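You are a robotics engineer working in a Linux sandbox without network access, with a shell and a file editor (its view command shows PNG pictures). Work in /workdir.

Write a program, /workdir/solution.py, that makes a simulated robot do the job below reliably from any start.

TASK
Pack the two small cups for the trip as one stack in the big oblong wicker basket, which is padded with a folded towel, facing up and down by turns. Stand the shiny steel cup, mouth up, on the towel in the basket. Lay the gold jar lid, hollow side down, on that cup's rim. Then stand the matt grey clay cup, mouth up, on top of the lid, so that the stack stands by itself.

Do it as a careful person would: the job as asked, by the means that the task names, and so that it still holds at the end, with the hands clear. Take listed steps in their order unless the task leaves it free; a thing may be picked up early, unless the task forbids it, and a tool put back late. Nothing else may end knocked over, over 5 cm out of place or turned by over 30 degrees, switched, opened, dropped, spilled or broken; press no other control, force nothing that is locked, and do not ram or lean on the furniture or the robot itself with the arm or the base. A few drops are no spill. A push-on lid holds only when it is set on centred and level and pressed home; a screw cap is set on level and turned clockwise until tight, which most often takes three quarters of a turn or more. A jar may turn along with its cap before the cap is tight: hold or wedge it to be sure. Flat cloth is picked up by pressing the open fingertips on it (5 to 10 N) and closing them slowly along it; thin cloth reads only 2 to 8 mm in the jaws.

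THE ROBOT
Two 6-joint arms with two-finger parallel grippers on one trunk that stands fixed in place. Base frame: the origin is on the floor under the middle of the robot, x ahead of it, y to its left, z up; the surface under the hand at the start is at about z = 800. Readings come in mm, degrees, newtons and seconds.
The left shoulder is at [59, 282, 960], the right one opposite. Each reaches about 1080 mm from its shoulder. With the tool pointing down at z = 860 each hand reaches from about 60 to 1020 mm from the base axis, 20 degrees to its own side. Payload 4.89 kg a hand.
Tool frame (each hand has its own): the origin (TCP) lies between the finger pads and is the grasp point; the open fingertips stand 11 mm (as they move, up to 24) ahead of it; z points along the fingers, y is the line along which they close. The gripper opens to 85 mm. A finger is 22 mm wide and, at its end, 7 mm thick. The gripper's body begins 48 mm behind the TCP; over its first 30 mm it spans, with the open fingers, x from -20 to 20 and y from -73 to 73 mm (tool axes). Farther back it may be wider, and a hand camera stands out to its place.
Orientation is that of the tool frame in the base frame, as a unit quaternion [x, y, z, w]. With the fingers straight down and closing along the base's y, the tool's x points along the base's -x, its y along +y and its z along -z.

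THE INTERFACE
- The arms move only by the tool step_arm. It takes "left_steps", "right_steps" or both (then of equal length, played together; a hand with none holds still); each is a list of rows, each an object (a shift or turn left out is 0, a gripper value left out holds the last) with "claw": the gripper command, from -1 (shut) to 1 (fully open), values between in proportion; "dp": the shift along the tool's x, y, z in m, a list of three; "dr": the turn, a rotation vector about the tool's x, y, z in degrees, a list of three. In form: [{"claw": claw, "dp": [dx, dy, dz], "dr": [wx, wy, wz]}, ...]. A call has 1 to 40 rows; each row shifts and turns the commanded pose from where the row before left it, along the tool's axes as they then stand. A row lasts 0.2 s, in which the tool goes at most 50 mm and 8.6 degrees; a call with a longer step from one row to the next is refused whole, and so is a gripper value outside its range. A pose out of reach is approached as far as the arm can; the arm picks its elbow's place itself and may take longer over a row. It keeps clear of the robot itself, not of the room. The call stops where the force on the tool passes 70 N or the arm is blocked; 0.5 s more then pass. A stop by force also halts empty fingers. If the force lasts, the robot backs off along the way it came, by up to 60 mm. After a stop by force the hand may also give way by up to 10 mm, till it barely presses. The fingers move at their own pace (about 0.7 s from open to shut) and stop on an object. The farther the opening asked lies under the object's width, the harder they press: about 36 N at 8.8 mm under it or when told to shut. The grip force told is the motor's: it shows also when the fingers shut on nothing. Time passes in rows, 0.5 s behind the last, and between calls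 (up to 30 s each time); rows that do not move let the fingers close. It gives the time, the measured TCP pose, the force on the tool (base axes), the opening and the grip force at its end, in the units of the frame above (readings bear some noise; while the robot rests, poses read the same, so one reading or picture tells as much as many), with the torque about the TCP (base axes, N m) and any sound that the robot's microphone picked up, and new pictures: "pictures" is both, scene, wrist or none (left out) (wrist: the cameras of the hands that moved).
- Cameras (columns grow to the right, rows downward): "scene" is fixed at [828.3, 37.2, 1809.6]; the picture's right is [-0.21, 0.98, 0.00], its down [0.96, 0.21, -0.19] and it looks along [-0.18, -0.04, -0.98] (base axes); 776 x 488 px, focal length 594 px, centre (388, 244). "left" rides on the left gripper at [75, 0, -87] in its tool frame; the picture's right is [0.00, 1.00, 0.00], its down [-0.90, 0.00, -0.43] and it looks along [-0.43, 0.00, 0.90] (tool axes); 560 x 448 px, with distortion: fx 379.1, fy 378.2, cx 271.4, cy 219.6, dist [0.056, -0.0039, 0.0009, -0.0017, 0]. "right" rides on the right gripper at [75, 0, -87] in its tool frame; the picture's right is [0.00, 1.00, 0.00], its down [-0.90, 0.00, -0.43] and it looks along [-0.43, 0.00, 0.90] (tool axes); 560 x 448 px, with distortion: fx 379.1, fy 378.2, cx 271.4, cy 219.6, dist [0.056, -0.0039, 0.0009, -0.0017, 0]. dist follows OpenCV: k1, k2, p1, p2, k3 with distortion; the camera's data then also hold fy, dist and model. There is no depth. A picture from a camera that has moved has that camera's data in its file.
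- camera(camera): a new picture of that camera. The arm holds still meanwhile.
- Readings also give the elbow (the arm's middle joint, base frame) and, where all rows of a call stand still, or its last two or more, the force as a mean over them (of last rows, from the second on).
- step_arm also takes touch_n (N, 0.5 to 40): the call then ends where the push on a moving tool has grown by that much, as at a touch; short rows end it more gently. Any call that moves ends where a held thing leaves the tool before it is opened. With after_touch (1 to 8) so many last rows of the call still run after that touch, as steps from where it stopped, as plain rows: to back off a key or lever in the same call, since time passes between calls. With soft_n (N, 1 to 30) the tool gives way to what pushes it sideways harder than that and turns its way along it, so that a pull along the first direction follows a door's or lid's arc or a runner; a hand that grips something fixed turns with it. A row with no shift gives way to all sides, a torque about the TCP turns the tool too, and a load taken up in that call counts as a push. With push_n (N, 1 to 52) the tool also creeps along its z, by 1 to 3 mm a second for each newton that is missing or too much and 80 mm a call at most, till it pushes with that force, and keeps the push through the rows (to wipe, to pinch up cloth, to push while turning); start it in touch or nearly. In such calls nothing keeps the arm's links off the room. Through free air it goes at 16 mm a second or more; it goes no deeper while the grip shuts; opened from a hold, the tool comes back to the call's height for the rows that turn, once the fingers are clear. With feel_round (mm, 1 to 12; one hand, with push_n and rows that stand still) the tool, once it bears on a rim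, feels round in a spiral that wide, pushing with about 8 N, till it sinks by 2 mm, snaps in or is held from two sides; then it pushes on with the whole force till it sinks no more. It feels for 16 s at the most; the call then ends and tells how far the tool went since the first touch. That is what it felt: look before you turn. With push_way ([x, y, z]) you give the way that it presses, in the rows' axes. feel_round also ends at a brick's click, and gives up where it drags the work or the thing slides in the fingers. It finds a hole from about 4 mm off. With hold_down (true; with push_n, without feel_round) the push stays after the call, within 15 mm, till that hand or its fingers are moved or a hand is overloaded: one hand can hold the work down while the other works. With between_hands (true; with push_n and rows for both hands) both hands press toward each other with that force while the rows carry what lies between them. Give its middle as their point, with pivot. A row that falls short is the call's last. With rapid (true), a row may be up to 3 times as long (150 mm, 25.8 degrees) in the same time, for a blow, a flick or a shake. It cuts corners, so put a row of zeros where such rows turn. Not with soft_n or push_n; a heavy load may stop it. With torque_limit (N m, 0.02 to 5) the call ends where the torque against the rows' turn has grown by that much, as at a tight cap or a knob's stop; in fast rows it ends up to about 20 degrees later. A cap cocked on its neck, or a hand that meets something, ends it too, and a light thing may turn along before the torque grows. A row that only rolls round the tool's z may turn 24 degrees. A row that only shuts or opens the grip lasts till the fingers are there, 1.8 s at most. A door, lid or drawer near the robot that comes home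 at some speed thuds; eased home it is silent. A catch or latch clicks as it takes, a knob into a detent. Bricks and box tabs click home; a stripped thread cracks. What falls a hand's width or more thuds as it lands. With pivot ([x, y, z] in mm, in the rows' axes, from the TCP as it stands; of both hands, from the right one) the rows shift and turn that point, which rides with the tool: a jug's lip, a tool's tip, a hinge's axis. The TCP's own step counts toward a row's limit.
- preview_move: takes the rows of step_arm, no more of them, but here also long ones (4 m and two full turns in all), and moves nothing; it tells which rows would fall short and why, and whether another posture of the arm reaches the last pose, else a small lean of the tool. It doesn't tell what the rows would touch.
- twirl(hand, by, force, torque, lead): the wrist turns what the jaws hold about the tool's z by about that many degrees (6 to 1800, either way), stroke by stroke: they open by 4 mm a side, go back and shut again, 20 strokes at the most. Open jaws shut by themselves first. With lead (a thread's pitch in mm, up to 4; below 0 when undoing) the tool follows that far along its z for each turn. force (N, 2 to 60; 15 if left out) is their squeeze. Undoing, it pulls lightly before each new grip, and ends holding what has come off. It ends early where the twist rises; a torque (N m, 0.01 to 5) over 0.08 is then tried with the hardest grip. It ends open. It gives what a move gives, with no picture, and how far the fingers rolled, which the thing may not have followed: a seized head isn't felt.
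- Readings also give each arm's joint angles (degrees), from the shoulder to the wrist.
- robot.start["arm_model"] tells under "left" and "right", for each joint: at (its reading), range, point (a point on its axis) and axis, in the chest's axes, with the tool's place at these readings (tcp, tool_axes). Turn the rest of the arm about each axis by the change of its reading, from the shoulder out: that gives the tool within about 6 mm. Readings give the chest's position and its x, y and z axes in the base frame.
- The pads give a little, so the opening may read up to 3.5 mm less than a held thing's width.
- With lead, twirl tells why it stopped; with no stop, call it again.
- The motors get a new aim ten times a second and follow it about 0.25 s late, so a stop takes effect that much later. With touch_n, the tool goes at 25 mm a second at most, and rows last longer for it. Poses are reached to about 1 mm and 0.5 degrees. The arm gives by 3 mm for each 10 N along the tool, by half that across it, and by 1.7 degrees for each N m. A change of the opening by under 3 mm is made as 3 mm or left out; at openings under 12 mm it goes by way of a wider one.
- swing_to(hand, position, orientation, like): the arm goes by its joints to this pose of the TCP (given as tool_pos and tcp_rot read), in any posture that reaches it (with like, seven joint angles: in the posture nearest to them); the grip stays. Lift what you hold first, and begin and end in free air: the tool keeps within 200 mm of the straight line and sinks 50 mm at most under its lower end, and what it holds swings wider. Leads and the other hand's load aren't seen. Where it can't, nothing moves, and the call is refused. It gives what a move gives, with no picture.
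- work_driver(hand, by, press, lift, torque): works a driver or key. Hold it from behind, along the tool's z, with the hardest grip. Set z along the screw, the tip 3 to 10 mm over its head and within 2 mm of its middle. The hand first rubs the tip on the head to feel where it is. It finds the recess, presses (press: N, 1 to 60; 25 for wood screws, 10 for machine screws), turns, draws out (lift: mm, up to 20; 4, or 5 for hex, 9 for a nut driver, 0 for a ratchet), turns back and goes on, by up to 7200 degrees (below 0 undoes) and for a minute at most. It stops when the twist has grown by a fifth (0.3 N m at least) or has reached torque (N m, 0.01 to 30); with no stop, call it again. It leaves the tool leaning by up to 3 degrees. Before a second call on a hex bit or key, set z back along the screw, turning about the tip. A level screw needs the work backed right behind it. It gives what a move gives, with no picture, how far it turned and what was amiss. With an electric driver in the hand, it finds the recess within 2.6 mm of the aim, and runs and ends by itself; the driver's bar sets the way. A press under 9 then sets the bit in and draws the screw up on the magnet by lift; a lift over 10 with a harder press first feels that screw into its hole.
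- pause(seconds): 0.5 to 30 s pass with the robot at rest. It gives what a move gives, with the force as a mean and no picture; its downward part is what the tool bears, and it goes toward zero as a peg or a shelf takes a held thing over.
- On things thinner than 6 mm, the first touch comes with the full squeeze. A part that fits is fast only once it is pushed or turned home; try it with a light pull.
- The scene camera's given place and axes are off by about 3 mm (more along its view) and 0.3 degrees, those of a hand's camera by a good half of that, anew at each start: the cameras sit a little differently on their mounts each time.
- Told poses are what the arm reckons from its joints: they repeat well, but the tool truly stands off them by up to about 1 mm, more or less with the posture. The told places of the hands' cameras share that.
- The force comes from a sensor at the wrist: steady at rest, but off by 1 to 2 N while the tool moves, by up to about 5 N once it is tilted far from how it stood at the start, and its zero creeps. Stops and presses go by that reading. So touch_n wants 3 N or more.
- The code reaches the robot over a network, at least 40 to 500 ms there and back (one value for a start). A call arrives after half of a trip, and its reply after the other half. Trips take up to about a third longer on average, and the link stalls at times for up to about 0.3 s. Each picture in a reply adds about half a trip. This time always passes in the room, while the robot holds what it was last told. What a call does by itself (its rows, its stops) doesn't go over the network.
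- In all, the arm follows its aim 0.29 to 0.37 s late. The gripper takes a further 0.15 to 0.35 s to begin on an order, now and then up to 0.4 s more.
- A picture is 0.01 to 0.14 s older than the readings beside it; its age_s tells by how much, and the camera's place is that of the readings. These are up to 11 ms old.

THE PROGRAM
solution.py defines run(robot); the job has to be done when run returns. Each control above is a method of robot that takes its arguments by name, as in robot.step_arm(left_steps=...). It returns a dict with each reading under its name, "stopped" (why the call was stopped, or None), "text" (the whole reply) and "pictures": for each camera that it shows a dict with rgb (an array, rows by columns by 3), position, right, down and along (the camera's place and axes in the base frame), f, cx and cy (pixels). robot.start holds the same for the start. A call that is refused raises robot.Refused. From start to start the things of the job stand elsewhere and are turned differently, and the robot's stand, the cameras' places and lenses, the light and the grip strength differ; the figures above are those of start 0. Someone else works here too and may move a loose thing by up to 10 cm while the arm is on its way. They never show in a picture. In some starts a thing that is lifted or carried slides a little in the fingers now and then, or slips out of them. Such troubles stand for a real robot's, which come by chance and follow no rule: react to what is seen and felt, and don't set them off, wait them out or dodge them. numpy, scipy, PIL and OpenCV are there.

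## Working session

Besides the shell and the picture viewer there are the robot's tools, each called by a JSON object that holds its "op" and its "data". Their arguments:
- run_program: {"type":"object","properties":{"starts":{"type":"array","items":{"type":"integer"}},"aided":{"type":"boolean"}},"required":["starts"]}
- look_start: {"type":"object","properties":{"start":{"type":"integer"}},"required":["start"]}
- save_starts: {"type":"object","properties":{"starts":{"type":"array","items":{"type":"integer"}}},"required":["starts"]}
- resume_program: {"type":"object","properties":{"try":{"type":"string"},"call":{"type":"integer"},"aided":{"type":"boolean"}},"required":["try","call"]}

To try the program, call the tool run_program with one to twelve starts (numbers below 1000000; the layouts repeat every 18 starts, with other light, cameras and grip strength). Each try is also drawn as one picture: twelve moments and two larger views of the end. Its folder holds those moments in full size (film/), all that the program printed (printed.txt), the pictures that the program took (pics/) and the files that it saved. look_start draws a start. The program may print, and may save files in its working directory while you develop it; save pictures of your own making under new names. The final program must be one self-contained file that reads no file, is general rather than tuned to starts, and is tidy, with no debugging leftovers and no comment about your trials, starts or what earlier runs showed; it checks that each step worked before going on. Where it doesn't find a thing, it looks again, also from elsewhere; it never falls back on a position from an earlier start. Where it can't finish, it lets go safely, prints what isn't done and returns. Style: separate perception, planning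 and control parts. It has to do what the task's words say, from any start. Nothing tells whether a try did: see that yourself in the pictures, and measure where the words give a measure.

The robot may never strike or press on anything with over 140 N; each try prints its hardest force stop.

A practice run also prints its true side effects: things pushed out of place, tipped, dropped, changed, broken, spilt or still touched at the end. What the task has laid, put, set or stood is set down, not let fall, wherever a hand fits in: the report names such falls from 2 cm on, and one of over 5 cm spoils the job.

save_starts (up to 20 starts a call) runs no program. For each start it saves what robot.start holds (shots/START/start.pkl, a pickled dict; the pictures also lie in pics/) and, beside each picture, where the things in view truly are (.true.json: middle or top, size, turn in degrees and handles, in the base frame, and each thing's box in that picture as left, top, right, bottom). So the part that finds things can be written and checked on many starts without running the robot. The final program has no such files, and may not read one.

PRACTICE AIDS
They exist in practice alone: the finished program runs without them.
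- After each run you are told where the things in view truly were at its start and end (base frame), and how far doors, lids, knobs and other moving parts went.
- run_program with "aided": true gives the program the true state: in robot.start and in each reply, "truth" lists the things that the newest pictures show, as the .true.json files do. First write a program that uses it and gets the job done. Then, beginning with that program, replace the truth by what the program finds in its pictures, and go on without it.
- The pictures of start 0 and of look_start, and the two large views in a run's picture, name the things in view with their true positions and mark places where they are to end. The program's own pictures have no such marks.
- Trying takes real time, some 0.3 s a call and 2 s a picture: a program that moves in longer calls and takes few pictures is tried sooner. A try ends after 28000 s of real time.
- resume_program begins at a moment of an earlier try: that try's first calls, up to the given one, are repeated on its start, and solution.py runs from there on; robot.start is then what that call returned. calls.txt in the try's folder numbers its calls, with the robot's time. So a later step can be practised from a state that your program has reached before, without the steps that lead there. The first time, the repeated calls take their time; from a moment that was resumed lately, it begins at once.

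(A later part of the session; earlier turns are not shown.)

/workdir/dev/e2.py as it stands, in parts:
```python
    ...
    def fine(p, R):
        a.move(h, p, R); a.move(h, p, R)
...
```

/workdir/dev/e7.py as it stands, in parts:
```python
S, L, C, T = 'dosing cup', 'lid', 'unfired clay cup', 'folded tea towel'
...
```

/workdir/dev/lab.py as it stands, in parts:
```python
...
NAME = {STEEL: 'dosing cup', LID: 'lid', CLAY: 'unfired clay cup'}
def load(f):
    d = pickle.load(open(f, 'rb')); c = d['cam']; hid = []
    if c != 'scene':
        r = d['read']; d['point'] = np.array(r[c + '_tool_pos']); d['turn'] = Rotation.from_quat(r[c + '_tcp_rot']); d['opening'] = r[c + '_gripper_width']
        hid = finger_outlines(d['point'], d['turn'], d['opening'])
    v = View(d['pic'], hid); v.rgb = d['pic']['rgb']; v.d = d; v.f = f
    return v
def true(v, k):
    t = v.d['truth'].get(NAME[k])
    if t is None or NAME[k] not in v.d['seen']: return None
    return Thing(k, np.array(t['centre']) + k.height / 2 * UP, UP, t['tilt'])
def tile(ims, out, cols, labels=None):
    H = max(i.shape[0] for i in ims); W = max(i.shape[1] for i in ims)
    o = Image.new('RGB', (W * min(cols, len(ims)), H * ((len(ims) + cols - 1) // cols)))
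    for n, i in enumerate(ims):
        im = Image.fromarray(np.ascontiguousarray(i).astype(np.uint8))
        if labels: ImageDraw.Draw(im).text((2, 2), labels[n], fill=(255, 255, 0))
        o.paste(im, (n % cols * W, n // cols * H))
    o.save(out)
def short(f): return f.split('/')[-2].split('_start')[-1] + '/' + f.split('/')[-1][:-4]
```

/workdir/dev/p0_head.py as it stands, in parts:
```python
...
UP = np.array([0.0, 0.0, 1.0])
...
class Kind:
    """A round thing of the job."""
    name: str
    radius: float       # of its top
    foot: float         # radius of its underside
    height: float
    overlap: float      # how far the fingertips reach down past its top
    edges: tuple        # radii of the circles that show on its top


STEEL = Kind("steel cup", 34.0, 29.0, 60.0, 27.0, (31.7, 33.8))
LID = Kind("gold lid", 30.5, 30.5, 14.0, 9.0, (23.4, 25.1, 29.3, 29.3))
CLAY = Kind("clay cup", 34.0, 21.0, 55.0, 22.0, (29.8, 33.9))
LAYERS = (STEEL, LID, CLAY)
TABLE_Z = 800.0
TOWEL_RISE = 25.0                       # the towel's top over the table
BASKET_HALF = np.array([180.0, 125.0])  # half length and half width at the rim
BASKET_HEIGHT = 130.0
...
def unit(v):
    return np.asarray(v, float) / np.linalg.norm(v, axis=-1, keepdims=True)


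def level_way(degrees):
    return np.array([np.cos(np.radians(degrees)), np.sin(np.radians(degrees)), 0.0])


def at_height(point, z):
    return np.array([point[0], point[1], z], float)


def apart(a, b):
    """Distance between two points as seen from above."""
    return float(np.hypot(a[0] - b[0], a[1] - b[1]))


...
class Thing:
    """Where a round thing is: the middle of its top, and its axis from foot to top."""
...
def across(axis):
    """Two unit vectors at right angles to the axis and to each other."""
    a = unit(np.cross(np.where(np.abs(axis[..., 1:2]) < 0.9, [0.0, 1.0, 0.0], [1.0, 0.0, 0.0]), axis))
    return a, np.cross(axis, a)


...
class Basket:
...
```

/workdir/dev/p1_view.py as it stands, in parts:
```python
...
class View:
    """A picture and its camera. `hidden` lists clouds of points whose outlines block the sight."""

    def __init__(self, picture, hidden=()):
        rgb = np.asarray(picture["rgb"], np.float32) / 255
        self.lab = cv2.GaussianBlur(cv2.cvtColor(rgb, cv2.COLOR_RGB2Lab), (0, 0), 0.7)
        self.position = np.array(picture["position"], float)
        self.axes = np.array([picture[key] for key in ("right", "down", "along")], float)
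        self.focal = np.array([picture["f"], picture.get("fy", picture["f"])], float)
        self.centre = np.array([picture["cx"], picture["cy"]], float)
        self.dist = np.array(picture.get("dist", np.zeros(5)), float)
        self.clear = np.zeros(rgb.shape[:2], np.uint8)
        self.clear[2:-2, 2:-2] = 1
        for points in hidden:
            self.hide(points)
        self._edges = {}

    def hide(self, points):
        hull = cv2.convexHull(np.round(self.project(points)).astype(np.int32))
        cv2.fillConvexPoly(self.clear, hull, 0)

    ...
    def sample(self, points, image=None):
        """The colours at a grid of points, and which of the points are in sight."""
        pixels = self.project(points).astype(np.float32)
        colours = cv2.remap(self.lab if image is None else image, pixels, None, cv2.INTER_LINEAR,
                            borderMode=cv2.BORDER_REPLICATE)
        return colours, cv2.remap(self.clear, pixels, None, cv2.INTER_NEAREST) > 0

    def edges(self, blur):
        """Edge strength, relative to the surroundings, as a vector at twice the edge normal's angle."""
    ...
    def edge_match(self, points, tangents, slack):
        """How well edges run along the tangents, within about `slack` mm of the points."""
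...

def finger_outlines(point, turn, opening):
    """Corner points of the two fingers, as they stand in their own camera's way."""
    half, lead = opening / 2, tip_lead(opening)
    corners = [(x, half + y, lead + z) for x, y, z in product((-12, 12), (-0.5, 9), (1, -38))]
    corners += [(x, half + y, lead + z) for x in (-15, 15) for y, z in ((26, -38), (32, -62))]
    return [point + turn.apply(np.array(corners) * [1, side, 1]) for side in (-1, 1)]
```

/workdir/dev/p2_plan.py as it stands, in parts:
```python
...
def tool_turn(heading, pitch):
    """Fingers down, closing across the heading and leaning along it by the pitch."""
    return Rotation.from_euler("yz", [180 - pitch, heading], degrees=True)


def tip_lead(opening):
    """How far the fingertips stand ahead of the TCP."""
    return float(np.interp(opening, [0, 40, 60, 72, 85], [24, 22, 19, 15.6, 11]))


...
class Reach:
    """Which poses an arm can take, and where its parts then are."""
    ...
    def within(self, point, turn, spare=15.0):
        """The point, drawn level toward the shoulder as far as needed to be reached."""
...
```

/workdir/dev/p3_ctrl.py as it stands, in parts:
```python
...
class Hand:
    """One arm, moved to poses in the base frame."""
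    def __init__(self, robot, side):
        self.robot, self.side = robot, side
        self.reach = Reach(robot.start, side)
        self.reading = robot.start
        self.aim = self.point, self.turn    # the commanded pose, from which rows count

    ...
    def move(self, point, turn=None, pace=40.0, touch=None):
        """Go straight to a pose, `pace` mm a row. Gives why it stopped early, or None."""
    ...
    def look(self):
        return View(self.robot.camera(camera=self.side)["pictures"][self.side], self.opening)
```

View /workdir/tmp/a.png

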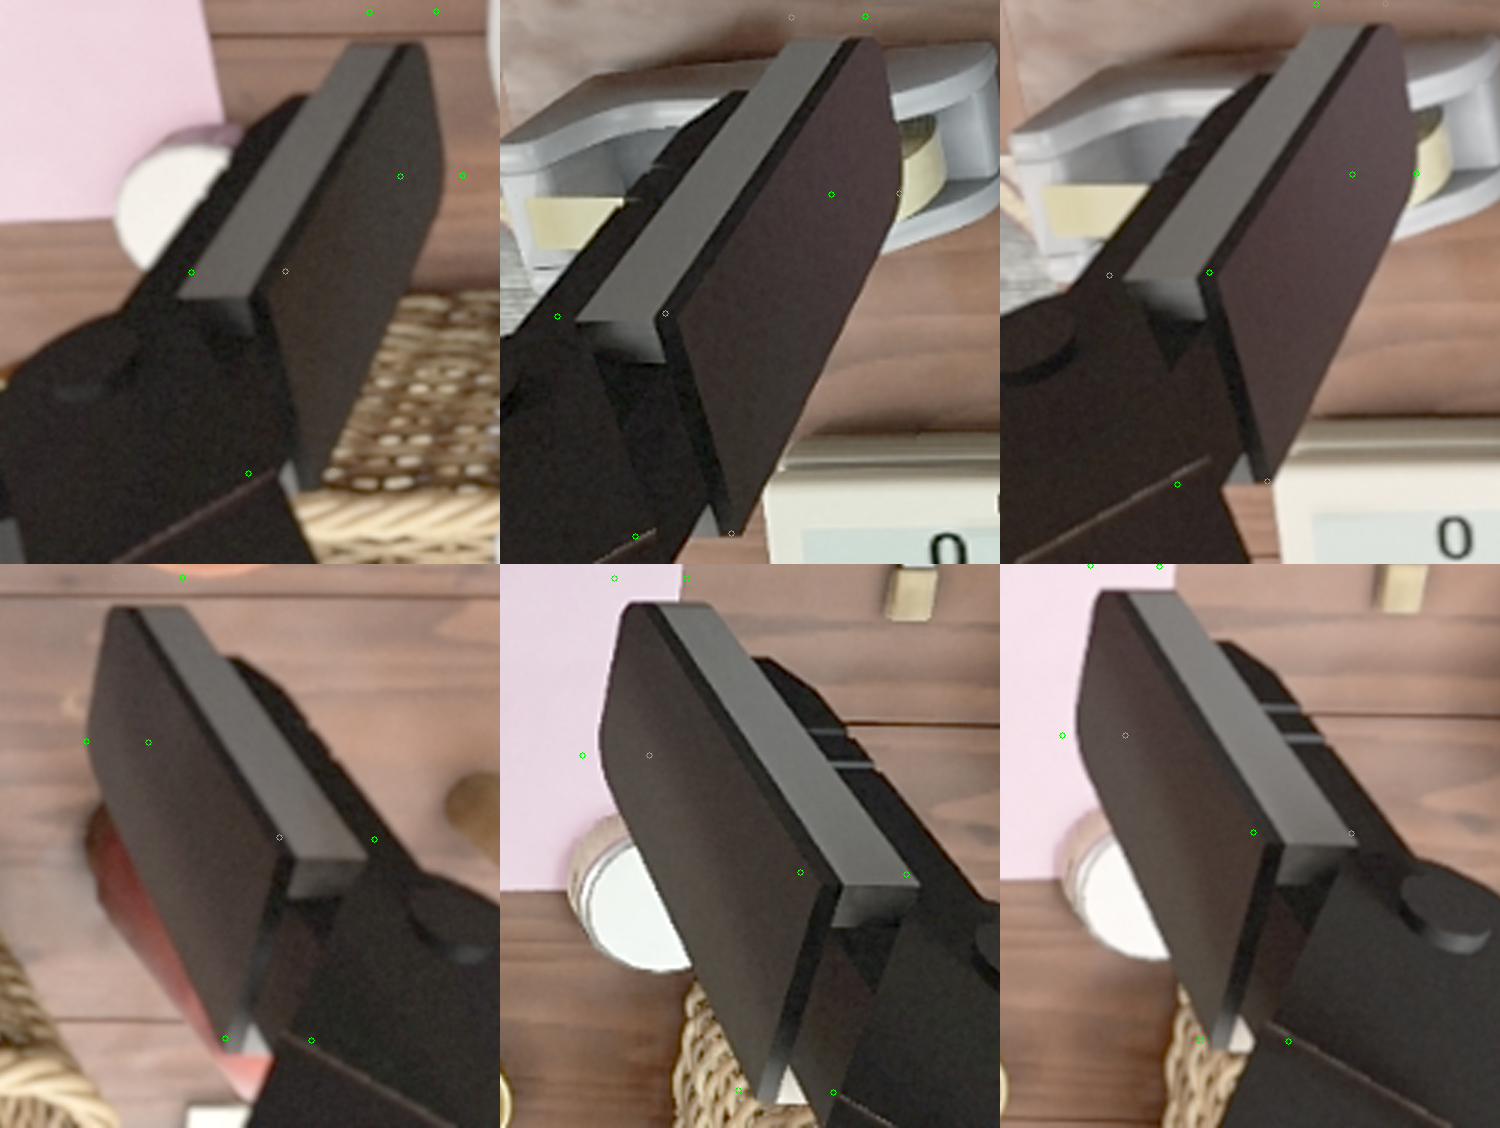

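```bash
cd /workdir && cat > dev/p1_x_fit.py <<'E'
def climb(rate, limit, stride):
    """The offsets within +-limit that rate(offsets, slack) scores best, sought from coarse to fine."""
    random = np.random.default_rng(0)
    limit = np.asarray(limit, float) + 1e-6
    offsets = random.uniform(-1, 1, (1200, len(limit))) * limit
    for slack in (2.0, 1.4, 1.0, 0.7, 0.5, 0.3, 0.2, 0.2):
        scores = rate(offsets, slack) * (1 - 0.03 * ((offsets / limit) ** 2).sum(1))
        best = offsets[np.argsort(-scores)[:20]]
        steps = np.minimum(limit / 2, slack * np.asarray(stride)) * random.normal(size=(300, len(limit)))
        offsets = np.clip(best[random.integers(20, size=300)] + steps, -limit, limit)
    return np.median(best[:10], axis=0)


class Eye:
    """A hand's camera. The open finger pads in its pictures tell where it truly sits."""

    PAD_EDGES = np.array([[(-11, 42.5, -23), (-11, 42.5, 5)], [(11, 49.5, -24), (11, 49.5, 5)],
                          [(-6, 42.5, 11), (6, 42.5, 11)], [(11, 44.5, -26.5), (11, 48.5, -26.5)]])

    def __init__(self, start, hand):
        camera = View(start["pictures"][hand])
        back = Rotation.from_quat(start[f"{hand}_tcp_rot"]).inv()
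        self.mount = back.apply(camera.position - start[f"{hand}_tool_pos"])
        self.mount_turn = back * Rotation.from_matrix(camera.axes.T)
        self.error = np.zeros(3)

    def view(self, picture, opening):
        view = View(picture)
        view.tool_turn = Rotation.from_matrix(view.axes.T) * self.mount_turn.inv()
        view.tool_point = view.position - view.tool_turn.apply(self.mount)
        view.position += view.tool_turn.apply(self.error)
        for outline in finger_outlines(opening):
            view.hide(view.tool_point + view.tool_turn.apply(outline))
        return view

    def calibrate(self, views):
        lines = np.vstack([self.PAD_EDGES, self.PAD_EDGES * [1, -1, 1]])
        points = np.vstack([np.linspace(a, b, 10) for a, b in lines])
        tangents = np.repeat(unit(lines[:, 1] - lines[:, 0]), 10, axis=0)

        def rate(offsets, slack):
            return sum(view.edge_match(view.tool_point + (points - offsets[:, None]) @ view.tool_turn.as_matrix().T,
                                       view.tool_turn.apply(tangents), slack / 2)[0].mean(1) for view in views)

        self.error = self.error + climb(rate, (8, 8, 10), (0.8, 0.5, 0.8))


def circles(tops, axes, radii, count):
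    """Points and tangents on circles of these radii, for many poses at once."""
    a, b = (v[:, None] for v in across(axes))
    turn = np.linspace(0, 2 * np.pi, count, endpoint=False)[:, None]
    spokes, tangents = np.cos(turn) * a + np.sin(turn) * b, np.cos(turn) * b - np.sin(turn) * a
    return (np.concatenate([tops[:, None] + radius * spokes for radius in radii], 1),
            np.concatenate([tangents] * len(radii), 1))


def outline_scores(kind, tops, axes, views, slack, count=36):
    """How well the pictures show the edges of a thing at each of many poses."""
    total, weight = np.zeros(len(tops)), np.zeros(len(tops))
    points, tangents = circles(tops, axes, kind.edges, count)
    for view in views:
        match, seen = view.edge_match(points, tangents, slack)
        total += (match * seen).mean(1)
        weight += seen.mean(1)
    return total / np.maximum(weight, 0.7)


def fit(guess, views, shift, lean=0.0, frame=None):
    """The pose near a guess that fits the pictures best.

    `shift` (mm, along the frame's axes) and `lean` (degrees) tell how far off the guess may be.
    """
    frame = np.eye(3) if frame is None else frame
    sideways = np.array(across(guess.axis))

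    def poses(offsets):
        return guess.top + offsets[:, :3] @ frame, unit(guess.axis + np.radians(offsets[:, 3:]) @ sideways)

    best = climb(lambda offsets, slack: outline_scores(guess.kind, *poses(offsets), views, slack),
                 np.r_[np.broadcast_to(shift, 3), lean, lean], (0.5, 0.5, 1.2, 1.5, 1.5))
    top, axis = poses(best[None])
    return Thing(guess.kind, top[0], axis[0], float(outline_scores(guess.kind, top, axis, views, 0.2, 120)[0]))


E
python3 - <<'E'
s=open('/workdir/dev/p1_view.py').read()
s=s.replace('''    """A picture and its camera. `hidden` lists clouds of points whose outlines block the sight."""

    def __init__(self, picture, hidden=()):''','''    """A picture and its camera."""

    def __init__(self, picture):''').replace('''        for points in hidden:
            self.hide(points)
''','''        self.tool_point = self.tool_turn = None
''').replace('''    def hide(self, points):
''','''    def hide(self, points):
        """Leave out of sight what lies within the outline of these points."""
''')
i=s.index('def finger_outlines')
s=s[:i]+'''def finger_outlines(opening):
    """Corner points of the two fingers and their links, in the tool frame."""
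    half, lead = opening / 2, tip_lead(opening)
    pad = [(x, half + y, lead + z) for x, y, z in product((-11.5, 11.5), (-0.3, 8), (0.5, -38))]
    link = [(x, half + y, lead + z) for x in (-14, 14) for y, z in ((6, -8), (16, -14), (30, -38), (5, -62), (34, -62))]
    return [np.array(part) * [1, side, 1] for part in (pad, link) for side in (-1, 1)]


'''
open('/workdir/dev/p1_view.py','w').write(s)
s=open('/workdir/dev/lab.py').read()
i=s.index('def load'); j=s.index('def true')
s=s[:i]+'''EYES = {}
def eye(f, c, cal=True):
    run = os.path.dirname(f); key = (run, c)
    if key not in EYES:
        n = int(run.split('_start')[-1]); e = EYES[key] = Eye(pickle.load(open('/workdir/shots/0/start.pkl', 'rb')), c)
        cache = f'{run}/eye_{c}.npy'
        if os.path.exists(cache): e.error = np.load(cache)
        elif cal:
            fs = sorted(glob.glob(f'{run}/*{c}_survey.pkl'))[:4]
            if fs: e.calibrate([load(g) for g in fs]); np.save(cache, e.error)
    return EYES[key]
def load(f, cal=True):
    d = pickle.load(open(f, 'rb')); c = d['cam']
    if c != 'scene':
        d['opening'] = d['read'][c + '_gripper_width']; v = eye(f, c, cal).view(d['pic'], d['opening'])
    else: v = View(d['pic'])
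    v.rgb = d['pic']['rgb']; v.d = d; v.f = f
    return v
'''+s[j:]
open('/workdir/dev/lab.py','w').write(s)
E
cat > tmp/t.py <<'E'
exec(open('dev/lab.py').read())
for n in (0,3,8):
    e=Eye(pickle.load(open(f'shots/{n}/start.pkl','rb')),'left'); print(e.mount, e.mount_turn.as_rotvec(degrees=True))
E=pickle.load(open('tmp/E.pkl','rb')); D=[]; res=[]
for (s,c),et in E.items():
    vs=[load(f,False) for f in sorted(glob.glob(f'runs/007_start{s}/*{c}_survey.pkl'))]
    e=Eye(pickle.load(open('shots/0/start.pkl','rb')),c); e.calibrate(vs); single=[]
    for v in vs:
        q=Eye(pickle.load(open('shots/0/start.pkl','rb')),c); q.calibrate([v]); single.append(q.error)
    print(s,c,np.round(e.error,1),np.round(e.error-et,1),np.round(np.std(single,0),2)); D.append(e.error-et)
    r=[]
    for (a,b),way in zip(Eye.PAD_EDGES,([0,1,0],[0,1,0],[0,1,0],[0,0,1])):
        dd=np.arange(-2,2,0.05); sc=0
        for sd in (1,-1):
            P=(np.linspace(a,b,10)[None]+dd[:,None,None]*np.array(way))*[1,sd,1]-e.error
            sc=sc+sum(v.edge_match(v.tool_point+P@v.tool_turn.as_matrix().T,v.tool_turn.apply(unit(b-a)),0.1)[0].mean(1) for v in vs)
        r.append((dd[np.argmax(sc)],sc.max()/6))
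    res.append(r)
print(np.mean(D,0),np.std(D,0)); print(np.round(np.mean(res,0),2),np.round(np.std(res,0),2))
E
python3 tmp/t.py
```

```text
[ 76.    0.2 -86.2] [-19.95717435 -20.07706542  88.37672116]
[ 74.7  -0.7 -85.7] [-19.99691982 -19.97382772  88.34608774]
[ 74.7   0.  -85.9] [-20.04531992 -20.08809626  88.39880498]
1 left [-1.1  0.9 -1.5] [-0.7 -0.1  1. ] [0.01 0.02 0.02]
1 right [0.6 0.2 0.3] [-0.2  0.7  0.2] [0.03 0.01 0.03]
2 right [ 1.5  1.6 -0.7] [ 0.6 -0.2  0. ] [0.07 0.02 0.11]
2 left [-0.1 -1.  -0.4] [-0.3 -0.3 -0. ] [0.06 0.02 0.05]
3 right [ 1.   1.6 -1.1] [1.7 2.3 1.2] [0.04 0.02 0.07]
3 left [-1.9  0.8  1.2] [-1.  -0.6  0.3] [0.05 0.03 0.06]
4 left [ 0.8 -1.4 -5.5] [-0.8  0.4  1.2] [0.04 0.03 0.12]
4 right [ 0.5  1.6 -1.3] [1.4 2.1 1.3] [0.08 0.04 0.18]
6 left [-1.6  0.3 -1.9] [-0.2 -0.9 -0.1] [0.06 0.02 0.07]
6 right [-2.3  1.2  3.1] [ 0.8 -0.3  0.7] [0.02 0.04 0.02]
8 right [-2.7  1.2  2.4] [1.3 0.3 0.3] [0.03 0.01 0.04]
8 left [ 0.  -0.7 -1.6] [-1.2  0.1  0.4] [0.08 0.06 0.07]
9 right [1.2 1.3 0.2] [ 0.9  1.4 -0.3] [0.05 0.02 0.05]
9 left [ 0.8 -0.4 -4.8] [-1.3 -1.3 -0.3] [0.03 0.03 0.02]
12 right [-0.7  1.8 -3.2] [0.9 0.5 0.2] [0.01 0.03 0.01]
12 left [-0.6  1.5 -5.9] [-0.4 -0.6 -1.8] [0.03 0.06 0.08]
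[0.09906036 0.21196011 0.26261101] [0.95955902 0.98909513 0.73813277]
[[ 0.27  1.73]
 [-0.25  1.67]
 [ 0.19  1.65]
 [ 0.13  1.27]] [[0.03 0.14]
 [0.04 0.16]
 [0.05 0.1 ]
 [0.09 0.16]]
```

```bash
cd /workdir && sed -i 's/\[(-11, 42.5, -23), (-11, 42.5, 5)\], \[(11, 49.5, -24), (11, 49.5, 5)\]/[(-11, 42.75, -23), (-11, 42.75, 5)], [(11, 49.25, -24), (11, 49.25, 5)]/; s/\[(-6, 42.5, 11), (6, 42.5, 11)\]/[(-6, 42.7, 11), (6, 42.7, 11)]/; s/-26.5/-26.4/g' dev/p1_x_fit.py && cat > tmp/t.py <<'E'
exec(open('dev/lab.py').read())
for s in (3,12):
  for f in sorted(glob.glob(f'runs/007_start{s}/*left*.pkl'))[:40:2]:
    v=load(f); r=v.d['read']; T=Rotation.from_quat(r['left_tcp_rot'])
    print(short(f)[:22].ljust(22),np.round(T.inv().apply(v.d['pic']['position']-r['left_tool_pos']),1),np.round((T.inv()*v.tool_turn).as_rotvec(degrees=True),2))
E
python3 tmp/t.py
```

```text
3/004_left_survey      [ 74.5  -0.3 -86.9] [ 0.05  0.05 -0.07]
3/006_left_survey      [ 74.3  -0.4 -85.9] [0.08 0.19 0.07]
3/008_left_near70      [ 75.   -0.1 -85.8] [-0.07  0.08 -0.13]
3/020_left_near70      [ 74.6  -0.2 -86.1] [-0.05 -0.03 -0.06]
3/022_left_near0       [ 74.4  -0.4 -85.9] [-0.02  0.08 -0.05]
3/024_left_above       [ 74.6  -0.1 -85.8] [-0.04  0.08 -0.03]
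3/026_left_touch       [ 74.7  -0.5 -86.3] [-0.06  0.03 -0.02]
3/028_left_afterhigh   [ 74.5  -0.5 -86.2] [-0.05  0.14 -0.02]
3/030_left_near70      [ 75.3  -0.6 -86.1] [-0.06  0.05 -0.  ]
3/032_left_near0       [ 75.3  -0.5 -86.3] [-0.06  0.06  0.03]
3/034_left_above       [ 74.6  -1.  -86. ] [-0.12  0.01 -0.07]
3/036_left_touch       [ 74.8  -0.3 -86.2] [-0.13 -0.01  0.01]
3/038_left_afterhigh   [ 74.8  -0.5 -86.4] [-0.11  0.    0.01]
3/050_left_near70      [ 74.4   0.3 -86. ] [0.09 0.03 0.04]
3/052_left_near0       [ 74.5   0.  -85.9] [-0.03  0.08  0.06]
3/054_left_above       [ 74.5  -0.8 -86.2] [-0.15  0.15 -0.03]
3/056_left_touch       [ 74.3  -0.6 -86. ] [-0.15  0.13 -0.01]
3/058_left_afterhigh   [ 74.6  -0.4 -86.3] [-0.16  0.15 -0.01]
12/004_left_survey     [ 74.5  -0.1 -85.9] [0.11 0.03 0.04]
12/006_left_survey     [ 75.2  -0.  -86.3] [ 0.13 -0.01  0.09]
12/018_left_near70     [ 74.8  -0.3 -86. ] [-0.15 -0.07 -0.02]
12/020_left_near0      [ 75.   -0.3 -86.3] [-0.14 -0.06 -0.01]
12/022_left_above      [ 75.6  -0.9 -85.9] [-0.05 -0.13  0.1 ]
12/024_left_touch      [ 75.4  -0.7 -86.3] [-0.04 -0.08 -0.02]
12/026_left_afterhigh  [ 75.6  -0.8 -86.8] [-0.05 -0.09 -0.01]
12/028_left_near70     [ 75.3  -0.4 -86.4] [-0.03 -0.04  0.03]
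12/030_left_near0      [ 75.7  -0.4 -86.2] [-0.02 -0.04  0.02]
12/032_left_above      [ 75.3  -0.3 -86.5] [0.08 0.02 0.05]
12/034_left_touch      [ 75.4  -0.7 -86.3] [-0.09 -0.08 -0.04]
12/036_left_afterhigh  [ 75.5  -0.6 -86.3] [-0.08 -0.08  0.05]
12/048_left_near70     [ 75.2  -0.4 -86.1] [-0.   -0.06 -0.  ]
12/050_left_near0      [ 74.8  -0.4 -85.9] [ 0.04  0.04 -0.02]
12/052_left_above      [ 75.1  -0.2 -86.5] [-0.01 -0.04 -0.02]
12/055_left_high       [ 75.2  -0.8 -86.8] [ 0.02 -0.07  0.  ]
12/057_left_near35     [ 75.2  -0.4 -86.6] [ 0.02 -0.03  0.  ]
12/059_left_lifted     [ 74.9  -0.4 -86.4] [ 0.02 -0.03  0.  ]
12/061_left_before     [ 75.3  -0.5 -85.9] [-0.09 -0.07 -0.  ]
12/063_left_after      [ 75.1  -0.5 -87.2] [-0.09  0.06 -0.01]
```

```bash
cd /workdir && rm -f runs/*/eye_*.npy && cat > tmp/t.py <<'E'
exec(open('dev/lab.py').read())
def feats(t,v):
    P,_=circles(t.top[None],t.axis[None],np.linspace(0.2,0.8,5)*t.kind.radius,24); c,s=v.sample(P); c=c[s]
    P,_=circles(t.top[None],t.axis[None],[np.mean(t.kind.edges[-2:])],48); r,s=v.sample(P); r=r[s]
    return np.r_[np.median(c,0),np.median(r,0)] if len(c) and len(r) else np.zeros(6)
R={}
for s in (1,2,3,4,6,8,9,12):
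    for f in sorted(glob.glob(f'runs/007_start{s}/*.pkl')):
        tag=f.split('_')[-1][:-4]
        if tag not in('survey','high','near70','near0','above','after'): continue
        v=load(f)
        if v.d['cam']=='scene': continue
        for k in LAYERS:
            t=true(v,k)
            if t is None or t.score>10: continue
            P,_=circles(t.top[None],UP[None],[k.radius],36)
            if v.sample(P)[1].mean()<0.8: continue
            if tag!='survey' and apart(t.top,v.tool_point)>45: continue
            if tag in('above','after') and any(true(v,o) is not None and apart(true(v,o).top,t.top)<30 and true(v,o).top[2]>t.top[2] for o in LAYERS): continue
            r=fit(t,[v],(4,4,3)); o=0
            if k is not LID:
                ok=CLAY if k is STEEL else STEEL; o=fit(Thing(ok,r.top,UP),[v],(5,5,8)).score
            R.setdefault((k.name,tag),[]).append(np.r_[r.top-t.top,r.score,r.score-o,feats(r,v)])
np.set_printoptions(linewidth=200,suppress=True)
print('dx dy dz score margin | L a b inside | L a b rim')
for key in sorted(R):
    a=np.array(R[key]); print(key[0][:5],key[1].ljust(7),len(a),' '.join(f'{lo:.1f}..{hi:.1f}' if i<5 else f'{lo:.0f}..{hi:.0f}' for i,(lo,hi) in enumerate(zip(a.min(0),a.max(0)))))
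E
time python3 tmp/t.py
```

```text
dx dy dz score margin | L a b inside | L a b rim
clay  after   14 -1.8..2.0 -1.2..2.0 -1.4..1.3 1.4..2.0 0.3..0.9 1..22 -0..1 0..4 36..69 -1..4 4..12
clay  high    16 -2.1..1.8 -1.9..2.5 -1.9..1.4 1.3..2.1 0.5..0.9 3..22 -0..1 1..4 36..74 -1..4 4..13
clay  near0   16 -1.4..2.3 -1.6..2.3 -1.6..1.2 1.2..1.9 0.3..1.1 1..8 0..1 0..4 24..50 -1..3 4..10
clay  near70  16 -1.7..1.8 -1.7..2.3 -1.6..0.9 1.4..2.1 0.5..0.9 2..14 -0..1 0..4 38..67 -1..4 4..13
clay  survey  9 -2.9..-0.1 -1.2..2.5 -1.5..0.2 1.5..1.9 0.3..0.7 18..32 -1..1 2..5 61..80 -1..2 4..11
gold  after   6 -0.1..1.5 -1.8..-0.4 -1.5..0.5 0.9..1.2 0.9..1.2 35..48 5..11 27..35 26..51 3..9 15..27
gold  high    9 -3.4..1.9 -1.6..0.1 -3.0..1.6 0.4..1.3 0.4..1.3 22..61 1..10 9..38 23..47 2..10 5..26
gold  near0   9 -3.3..1.6 -1.3..0.5 -1.6..1.0 0.4..1.3 0.4..1.3 23..75 -2..7 10..37 19..41 1..12 6..25
gold  near70  9 -2.4..1.6 -1.5..0.4 -2.4..1.0 0.4..1.4 0.4..1.4 21..69 -3..10 9..38 16..47 1..11 4..27
gold  survey  21 -3.6..0.8 -1.8..2.6 -1.5..1.1 1.0..1.3 1.0..1.3 42..76 -4..10 31..44 31..52 2..10 21..30
steel after   13 -2.8..1.2 -1.8..1.8 -1.5..1.6 1.3..1.6 0.5..0.8 15..35 -1..1 -4..2 41..76 -1..3 -0..8
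steel high    16 -2.6..1.1 -2.4..1.8 -1.3..1.8 0.7..1.7 0.2..0.7 21..49 -2..3 -5..9 37..76 -1..3 -1..7
steel near0   15 -1.9..1.2 -1.6..2.0 -1.2..2.4 0.8..1.7 0.4..1.0 6..22 -1..3 -2..10 40..67 -2..2 -1..9
steel near70  15 -2.6..1.7 -1.8..2.0 -1.1..2.0 0.5..1.6 0.2..0.8 15..35 -2..2 -4..9 33..79 -1..3 -1..8
steel survey  12 -3.9..-0.6 -1.6..2.8 -1.0..1.6 1.3..1.8 -0.1..0.6 23..42 -2..0 -6..1 48..78 -1..2 -1..4
real	0m30.683s
user	0m29.935s
sys	0m1.274s
```

```bash
cd /workdir && cat > dev/p1_y_find.py <<'E'
def grid(centre, half, step, z):
    """A level grid of points, rows along x and columns along y."""
    x, y = (np.arange(c - h, c + h + 1, step, dtype=float) for c, h in zip(centre, np.broadcast_to(half, 2)))
    return np.stack([*np.meshgrid(x, y, indexing="ij"), np.full((len(x), len(y)), float(z))], -1)


def colour_share(kind, tops, axes, view):
    """The share of the top that has the kind's colour: gold, or the dull grey inside a cup."""
    colours, seen = view.sample(circles(tops, axes, (0.4 * kind.radius, 0.7 * kind.radius), 6)[0])
    light, red, yellow = np.moveaxis(colours, -1, 0)
    if kind is LID:
        right = (yellow > 16) & (yellow > 1.6 * np.abs(red))
    else:
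        right = (np.hypot(red, yellow) < 12) & (light < 65)
    return (right & seen).sum(1) / np.maximum(seen.sum(1), 7)


def in_sight(thing, view):
    """The share of a thing's rim that a picture shows."""
    return float(view.sample(circles(thing.top[None], thing.axis[None], [thing.kind.radius], 36)[0])[1].mean())


def is_sure(thing, views):
    """Whether edges and colour bear out the thing, and it is not the other cup."""
    kind = thing.kind
    share = max(colour_share(kind, thing.top[None], thing.axis[None], view)[0] for view in views)
    if thing.score < kind.sure or share < (0.3 if kind is LID else 0.6):
        return False
    return kind is LID or fit(replace(thing, kind=CLAY if kind is STEEL else STEEL), views, 6).score < thing.score


def peaks(tops, scores, count, spacing=20.0):
    """Indices of the best scores that lie well apart."""
    found, scores = [], scores.copy()
    while len(found) < count and len(scores) and scores.max() > 0:
        found.append(int(scores.argmax()))
        scores[np.linalg.norm(tops - tops[found[-1]], axis=1) < spacing] = 0
    return found


def in_parts(function, *arrays, size=4000):
    parts = [function(*(a[i:i + size] for a in arrays)) for i in range(0, len(arrays[0]), size)]
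    return np.concatenate(parts) if parts else np.zeros(0)


def find_upright(kind, views, feet):
    """Things of this kind that stand at any of the places, the surest first."""
    tops = feet.reshape(-1, 3) + kind.height * UP
    axes = np.tile(UP, (len(tops), 1))
    guesses, scores = [], []
    for view in views:
        likely = tops[in_parts(lambda t, a: colour_share(kind, t, a, view), tops, axes) >= 0.3]
        rough = in_parts(lambda t, a: outline_scores(kind, t, a, [view], 1.6, 24), likely, axes[:len(likely)])
        for i in peaks(likely, rough * (rough > 0.3), 3):
            guesses.append(likely[i])
            scores.append(rough[i])
    found = []
    for i in peaks(np.array(guesses), np.array(scores), 6, 12.0):
        guess = Thing(kind, guesses[i], UP)
        showing = [view for view in views if in_sight(guess, view) > 0.6]
        if showing:
            thing = fit(guess, showing, (6, 6, 4))
            DEBUG.append((thing, len(showing), is_sure(thing, showing)))
            if is_sure(thing, showing):
                found.append(thing)
    return sorted(found, key=lambda thing: -thing.score)


def find_basket(views):
    """The basket, from its blue towel and the outline of its rim, or None."""
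    places = grid(*TABLE_AREA, 3, TABLE_Z + TOWEL_RISE)
    blue, looks = np.zeros(places.shape[:2]), np.zeros(places.shape[:2])
    for view in views:
        colours, seen = view.sample(places)
        blue += seen & (colours[..., 2] < -14) & (colours[..., 1] < -0.6 * colours[..., 2])
        looks += seen
    cloth = cv2.morphologyEx(((blue > 0) & (blue >= 0.4 * looks)).astype(np.uint8), cv2.MORPH_CLOSE, np.ones((7, 7)))
    patches = cv2.findContours(cv2.morphologyEx(cloth, cv2.MORPH_OPEN, np.ones((5, 5))),
                               cv2.RETR_EXTERNAL, cv2.CHAIN_APPROX_SIMPLE)[0]
    best, best_score = None, 0.35
    for patch in patches:
        middle, size, angle = cv2.minAreaRect(places[patch[:, 0, 1], patch[:, 0, 0], :2].astype(np.float32))
        if not 110 < min(size) <= max(size) < 220:
            continue
        towel = at_height(middle, TABLE_Z + TOWEL_RISE)
        for yaw in (angle, angle + 90):
            def rate(offsets, slack):
                return rim_scores(towel[:2] + offsets[:, :2], yaw + offsets[:, 2], views, 2 * slack + 0.5)
            offset = climb(rate, (30, 30, 10), (2, 2, 0.8))
            score = rate(offset[None], 0.5)[0]
            DEBUG.append((np.round(size), round(yaw + offset[2]), np.round(offset), round(score, 2)))
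            if score > best_score:
                best, best_score = Basket(towel[:2] + offset[:2], yaw + offset[2], towel), score
    return best


def rim_scores(centres, yaws, views, slack):
    """How well the pictures show the basket's rim at each of many poses."""
    run = np.linspace(-0.8, 0.8, 14)[:, None]
    sides = [(np.array(middle), np.array(way)) for middle, way in
             (((1, 0), (0, 1)), ((-1, 0), (0, 1)), ((0, 1), (1, 0)), ((0, -1), (1, 0)))]
    outline = np.vstack([(middle + run * way) * BASKET_HALF for middle, way in sides])
    ways = np.repeat([way for _, way in sides], len(run), axis=0)
    axes = np.stack([level_way(yaws).T, level_way(yaws + 90).T], 1)
    points = np.c_[centres, np.full(len(centres), TABLE_Z + BASKET_HEIGHT - 6)][:, None] + outline @ axes
    matches, seen = np.array([view.edge_match(points, ways @ axes, slack) for view in views]).swapaxes(0, 1)
    return (matches * seen).sum((0, 2)) / np.maximum(seen.sum((0, 2)), len(outline) / 2)


E
python3 - <<'E'
s=open('/workdir/dev/p0_head.py').read()
s=s.replace('''    edges: tuple        # radii of the circles that show on its top
''','''    edges: tuple        # radii of the circles that show on its top
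    sure: float         # how well they have to show
''').replace('33.8))','33.8), 1.0)').replace('29.3))','29.3), 0.75)').replace('33.9))','33.9), 1.0)')
s=s.replace('TOWEL_RISE = 25','TABLE_AREA = (700, 0), (450, 650)       # middle and half size of the area that is searched\nTOWEL_RISE = 25')
s=s.replace("np.sin(np.radians(degrees)), 0.0])","np.sin(np.radians(degrees)), 0.0 * degrees])")
open('/workdir/dev/p0_head.py','w').write(s)
E
sed -i 's/^NAME = /DEBUG = []\nnp.set_printoptions(linewidth=200, suppress=True)\nNAME = /' dev/lab.py
cat > tmp/t.py <<'E'
exec(open('dev/lab.py').read())
for s in (1,2,3,4,6,8,9,12):
    vs=[load(f) for f in sorted(glob.glob(f'runs/007_start{s}/*survey.pkl'))]; T=vs[-1].d['truth']
    t0=time.time(); DEBUG.clear(); b=find_basket(vs); print(s,'basket',np.round(b.towel[:2]-T['folded tea towel']['centre'][:2]),np.round(b.centre-T['folded tea towel']['centre'][:2]),DEBUG,round(time.time()-t0,1))
    for k in LAYERS:
        t0=time.time(); DEBUG.clear(); r=find_upright(k,vs,grid(*TABLE_AREA,3,TABLE_Z))
        near=lambda p: min(T.values(),key=lambda t:apart(t['centre'],p))['name'][:9]
        print('  ',k.name[:5],np.round(r[0].middle-T[NAME[k]]['centre']) if r else None,[f'{near(t.top)} {t.score:.2f}/{n}{"*"*int(ok)}' for t,n,ok in DEBUG],round(time.time()-t0,1))
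E
time python3 tmp/t.py | sed 's/np.float64//g; s/array//g'
```

```text
1 basket [-4.  6.] [1. 1.] [(([147., 150.]), 90, ([ 5., -5.,  0.]), (0.93)), (([147., 150.]), 179, ([ 7., 22., -1.]), (0.27))] 0.7
   steel [-291.  318.   -1.] ['dosing cu 1.23/2*', 'unfired c 1.09/1', 'banding w 1.57/1*', 'plain ter 1.01/1', 'calculato 0.55/2', 'lid 0.18/3'] 2.4
   gold  [-1.  1. -0.] ['lid 1.07/4*', 'dosing cu 0.37/2', 'cone of r 0.39/1', 'tape disp 0.35/1'] 2.8
   clay  [-1.  1. -0.] ['unfired c 1.57/1*', 'plain ter 0.94/1', 'dosing cu 0.95/2', 'banding w 0.94/1', 'dosing cu 0.13/4', 'calculato 0.35/2'] 2.1
2 basket [ 4. -2.] [13.  1.] [(([162., 132.]), 90, ([ 9.,  3., -0.]), (1.0)), (([162., 132.]), 177, ([26., 25., -3.]), (0.33))] 0.6
   steel [-1.  1.  1.] ['dosing cu 1.67/2*', 'unfired c 1.20/2', 'plain ter 1.08/1', 'white sli 0.40/2', 'calculato 0.58/1'] 2.2
   gold  [ 0.  0. -1.] ['lid 1.18/3*', 'yarn core 0.41/1', 'lid 0.32/2'] 1.8
   clay  [ 1.  0. -1.] ['unfired c 1.83/2*', 'dosing cu 1.08/2', 'plain ter 1.07/1', 'white sli 0.62/2', 'calculato 0.57/1'] 2.0
3 basket [-2.  2.] [14. -1.] [(([147., 147.]), 90, ([15., -3., -0.]), (0.82)), (([147., 147.]), 178, ([21., 30., -2.]), (0.29))] 0.5
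   steel None ['dosing cu 1.13/2', 'unfired c 1.16/1', 'plain ter 1.01/1', 'calculato 0.61/1', 'card read 0.13/3', 'calculato 0.58/1'] 2.0
   gold  [-3.  2. -2.] ['lid 1.02/4*', 'calculato 0.21/1', 'lid 0.60/4', 'yarn core 0.38/1', 'dosing cu 0.14/3'] 2.9
   clay  [-2.  2. -1.] ['unfired c 1.82/1*', 'dosing cu 0.92/2', 'plain ter 1.01/1', 'calculato 0.56/1', 'card read 0.21/3', 'desk calc 0.49/1'] 2.1
4 basket [-3.  4.] [13.  1.] [(([150., 144.]), 90, ([16., -3., -0.]), (0.99)), (([150., 144.]), 182, ([22., 25.,  2.]), (0.25))] 0.6
   steel None ['dosing cu 1.48/1', 'unfired c 1.15/1', 'plain ter 1.02/1', 'card read 0.11/3', 'calculato 0.66/1', 'calculato 0.63/1'] 1.9
   gold  [-3.  2. -1.] ['lid 1.04/4*', 'calculato 0.25/1', 'yarn core 0.41/1', 'cone of r -0.07/1', 'cone of r 0.31/1'] 2.3
   clay  [-3.  2. -1.] ['unfired c 1.73/1*', 'plain ter 1.04/1', 'dosing cu 1.19/1', 'plain ter 0.56/1', 'card read 0.20/3', 'calculato 0.51/1'] 2.0
6 basket [-2. -4.] [13. -1.] [(([162., 147.]), 90, ([15.,  3., -0.]), (0.91)), (([162., 147.]), 185, ([29., 23.,  5.]), (0.21))] 0.6
   steel [-342.  495.   -1.] ['dosing cu 1.38/2', 'unfired c 1.05/2', 'plain ter 1.04/1*', 'calculato 0.63/1', 'calculato 0.63/1', 'tape disp 0.15/1'] 2.2
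   gold  [-0. -2. -1.] ['lid 1.01/3*', 'folded te 0.24/4', 'folded te 0.35/2', 'folded te 0.21/3', 'folded te 0.22/3', 'calculato 0.23/2'] 2.7
   clay  [ 1. -1. -2.] ['unfired c 1.49/2*', 'dosing cu 1.00/2', 'plain ter 1.00/1', 'calculato 0.54/1', 'calculato 0.53/1', 'tape disp 0.16/1'] 2.3
8 basket [6. 6.] [4. 1.] [(([150., 135.]), 90, ([-2., -5., -0.]), (0.89)), (([150., 135.]), 173, ([30., 24., -7.]), (0.29))] 0.6
   steel [-1.  1. -1.] ['dosing cu 1.63/2*', 'unfired c 1.20/1', 'plain ter 1.07/1', 'calculato 0.58/1', 'tape disp 0.29/1', 'folded te 0.38/2'] 2.2
   gold  [-1.  1. -2.] ['lid 1.22/2*', 'cone of r 0.51/1', 'folded te 0.22/1', 'tape disp 0.36/1'] 1.9
   clay  [-1.  1. -1.] ['unfired c 1.89/1*', 'dosing cu 1.10/2', 'plain ter 1.12/1', 'calculato 0.51/1', 'sheet of  0.48/1', 'plain ter 0.48/1'] 2.1
9 basket [2. 0.] [ 2. -1.] [(([162., 135.]), 90, ([-0., -1., -0.]), (0.79)), (([162., 135.]), 190, ([ 29., -30.,  10.]), (0.32))] 0.6
   steel [-1.  1.  1.] ['dosing cu 1.73/2*', 'unfired c 1.17/1', 'plain ter 1.08/1', 'calculato 0.51/1', 'sheet of  0.53/1', 'tape disp 0.12/1'] 2.0
   gold  [-1.  1. -0.] ['lid 1.23/2*', 'cone of r 0.20/2', 'tape disp 0.39/1', 'folded te 0.23/1'] 1.9
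   clay  [-1.  1. -0.] ['unfired c 1.91/1*', 'dosing cu 1.11/2', 'plain ter 1.10/1', 'calculato 0.51/1', 'sheet of  0.49/1', 'cone of r 0.24/2'] 2.1
12 basket [-0. -2.] [ 4. -2.] [(([159., 147.]), 90, ([ 4., -1., -0.]), (0.78)), (([159., 147.]), 184, ([ 17., -30.,   4.]), (0.29))] 0.6
   steel [-1.  0. -1.] ['dosing cu 1.49/2*', 'unfired c 1.19/1', 'plain ter 1.05/1', 'tape disp 0.27/1', 'calculato 0.56/1', 'sheet of  0.55/1'] 2.0
   gold  [-1.  1. -2.] ['lid 1.12/3*', 'cone of r 0.23/2', 'tape disp 0.36/1', 'folded te 0.28/4', 'yarn core 0.35/1'] 2.4
   clay  [-1.  0. -1.] ['unfired c 1.75/1*', 'dosing cu 1.07/2', 'plain ter 1.05/1', 'calculato 0.53/1', 'card read 0.32/3', 'tape disp 0.16/1'] 1.9
real	0m57.972s
user	0m57.087s
sys	0m1.507s
```

```bash
cd /workdir && cat > tmp/t.py <<'E'
exec(open('dev/lab.py').read())
ims=[]
for s in (2,3):
    vs=[load(f) for f in sorted(glob.glob(f'runs/007_start{s}/*survey.pkl'))]; T=vs[-1].d['truth']; c=T['wicker basket']['centre']; print(T['wicker basket'],T['folded tea towel'])
    for v in (vs[2],vs[4],vs[5]):
        im,seen=v.sample(grid(c[:2],(160,220),1,923),v.rgb); im=im*seen[...,None]; im=np.ascontiguousarray(im)
        cv2.rectangle(im,(40,35),(400,285),(0,255,0),1); ims.append(im)
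tile(ims,'tmp/a.png',3)
E
python3 tmp/t.py
```

```text
{'name': 'wicker basket', 'centre': [900.0, 180.0, 865.0], 'size': [360.0, 250.0, 130.0], 'yaw': 90.0, 'tilt': 0, 'foot_top_z': [800.0, 930.0]} {'name': 'folded tea towel', 'centre': [900.0, 180.0, 816.0], 'size': [158.0, 164.0, 17.0], 'yaw': 0.0, 'tilt': 0, 'foot_top_z': [807.0, 825.0]}
{'name': 'wicker basket', 'centre': [850.0, 180.0, 865.0], 'size': [360.0, 250.0, 130.0], 'yaw': 90.0, 'tilt': 0, 'foot_top_z': [800.0, 930.0]} {'name': 'folded tea towel', 'centre': [850.0, 180.0, 816.0], 'size': [158.0, 164.0, 17.0], 'yaw': 0.0, 'tilt': 0, 'foot_top_z': [807.0, 825.0]}
```

View /workdir/tmp/a.png

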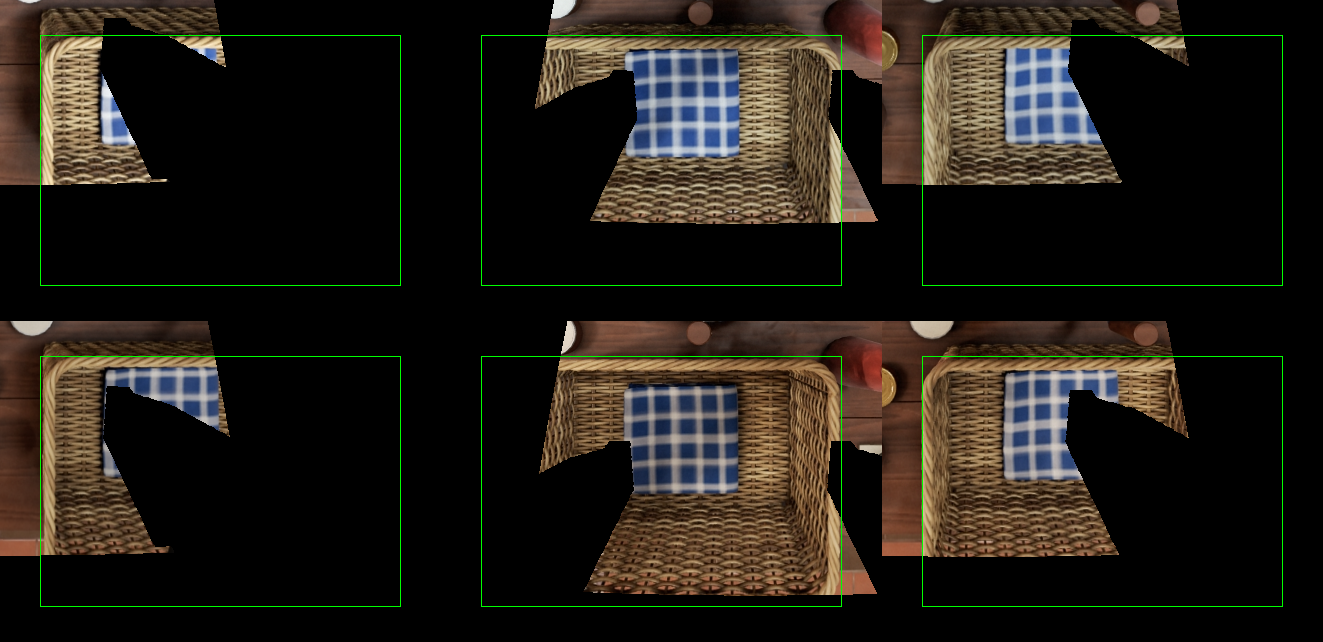

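```bash
cd /workdir && python3 - <<'E'
s=open('dev/p3_ctrl.py').read()
s=s.replace("        self.reach = Reach(robot.start, side)\n","        self.reach, self.eye = Reach(robot.start, side), Eye(robot.start, side)\n")
s=s.replace('return View(self.robot.camera(camera=self.side)["pictures"][self.side], self.opening)','return self.eye.view(self.robot.camera(camera=self.side)["pictures"][self.side], self.opening)')
open('dev/p3_ctrl.py','w').write(s)
E
cat > dev/spy.py <<'E'
import pickle, sys
DEBUG = []
NAME = {STEEL: 'dosing cup', LID: 'lid', CLAY: 'unfired clay cup'}
LOG = open('log.txt', 'w')
def log(*a): print(*a, file=LOG, flush=True)
class Spy:
    def __init__(s, robot):
        s.r = robot; s.start = robot.start; s.truth = {t['name']: t for t in robot.start.get('truth', [])}; s.n = 0; s.last = robot.start; s.tag = None; s.Refused = robot.Refused; s.hook = None; s.hands = {}
    def __getattr__(s, name): return getattr(s.r, name)
    def step_arm(s, **k):
        if s.hook: s.hook(k)
        s.last = rep = s.r.step_arm(**k); h = 'left' if 'left_steps' in k else 'right'
        log('  ', rep['clock'], h[0], len(k[h + '_steps']), rep[h + '_tool_pos'], rep[h + '_gripper_width'], rep[h + '_grip_force'], rep[h + '_force'], (rep['stopped'] or '')[:60], 'HEARD' if 'heard' in rep['text'] else '')
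        return rep
    def camera(s, camera):
        rep = s.r.camera(camera=camera); s.n += 1; tr = rep.get('truth', [])
        for t in tr: s.truth[t['name']] = t
        f = sys._getframe(1); names = []
        while f and len(names) < 1:
            if f.f_code.co_name not in ('look', '<listcomp>', '<genexpr>', 'look_at'): names.append(f.f_code.co_name.strip('_').replace('_', '-'))
            f = f.f_back
        tag = s.tag or names[0]
        pickle.dump({'pic': rep['pictures'][camera], 'truth': dict(s.truth), 'seen': [t['name'] for t in tr], 'cam': camera, 'read': {k: v for k, v in s.last.items() if k.startswith(camera)}}, open(f'{s.n:03d}_{camera}_{tag}.pkl', 'wb'))
        log('   LOOK', s.n, tag, [(t['name'][:6], t['centre'], t['tilt']) for t in tr if t['name'] in NAME.values()])
        return rep
E
cat > dev/e8.py <<'E'
def run(robot):
    spy = Spy(robot); hands = {h: Hand(spy, h) for h in HANDS}; L, R = hands['left'], hands['right']; spy.tag = 'survey'
    def park(h): h.move(np.array([480, 400 * (1 if h is L else -1), 1130.]), tool_turn(0, 0))
    park(R); park(L)
    for h, sgn in ((R, -1), (L, 1)):
        for x, y in ((600, 330), (860, 330), (860, 90), (600, 90)):
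            T = tool_turn(0, -10); st = h.move(h.reach.within(np.array([x, y * sgn, 1130.]), T), T); h.look()
            if st: print(st, h.point)
        park(h)
E
cat dev/p0_*.py dev/p1_*.py dev/p2_*.py dev/p3_*.py dev/spy.py dev/e8.py > solution.py
```

```text
(no output)
```

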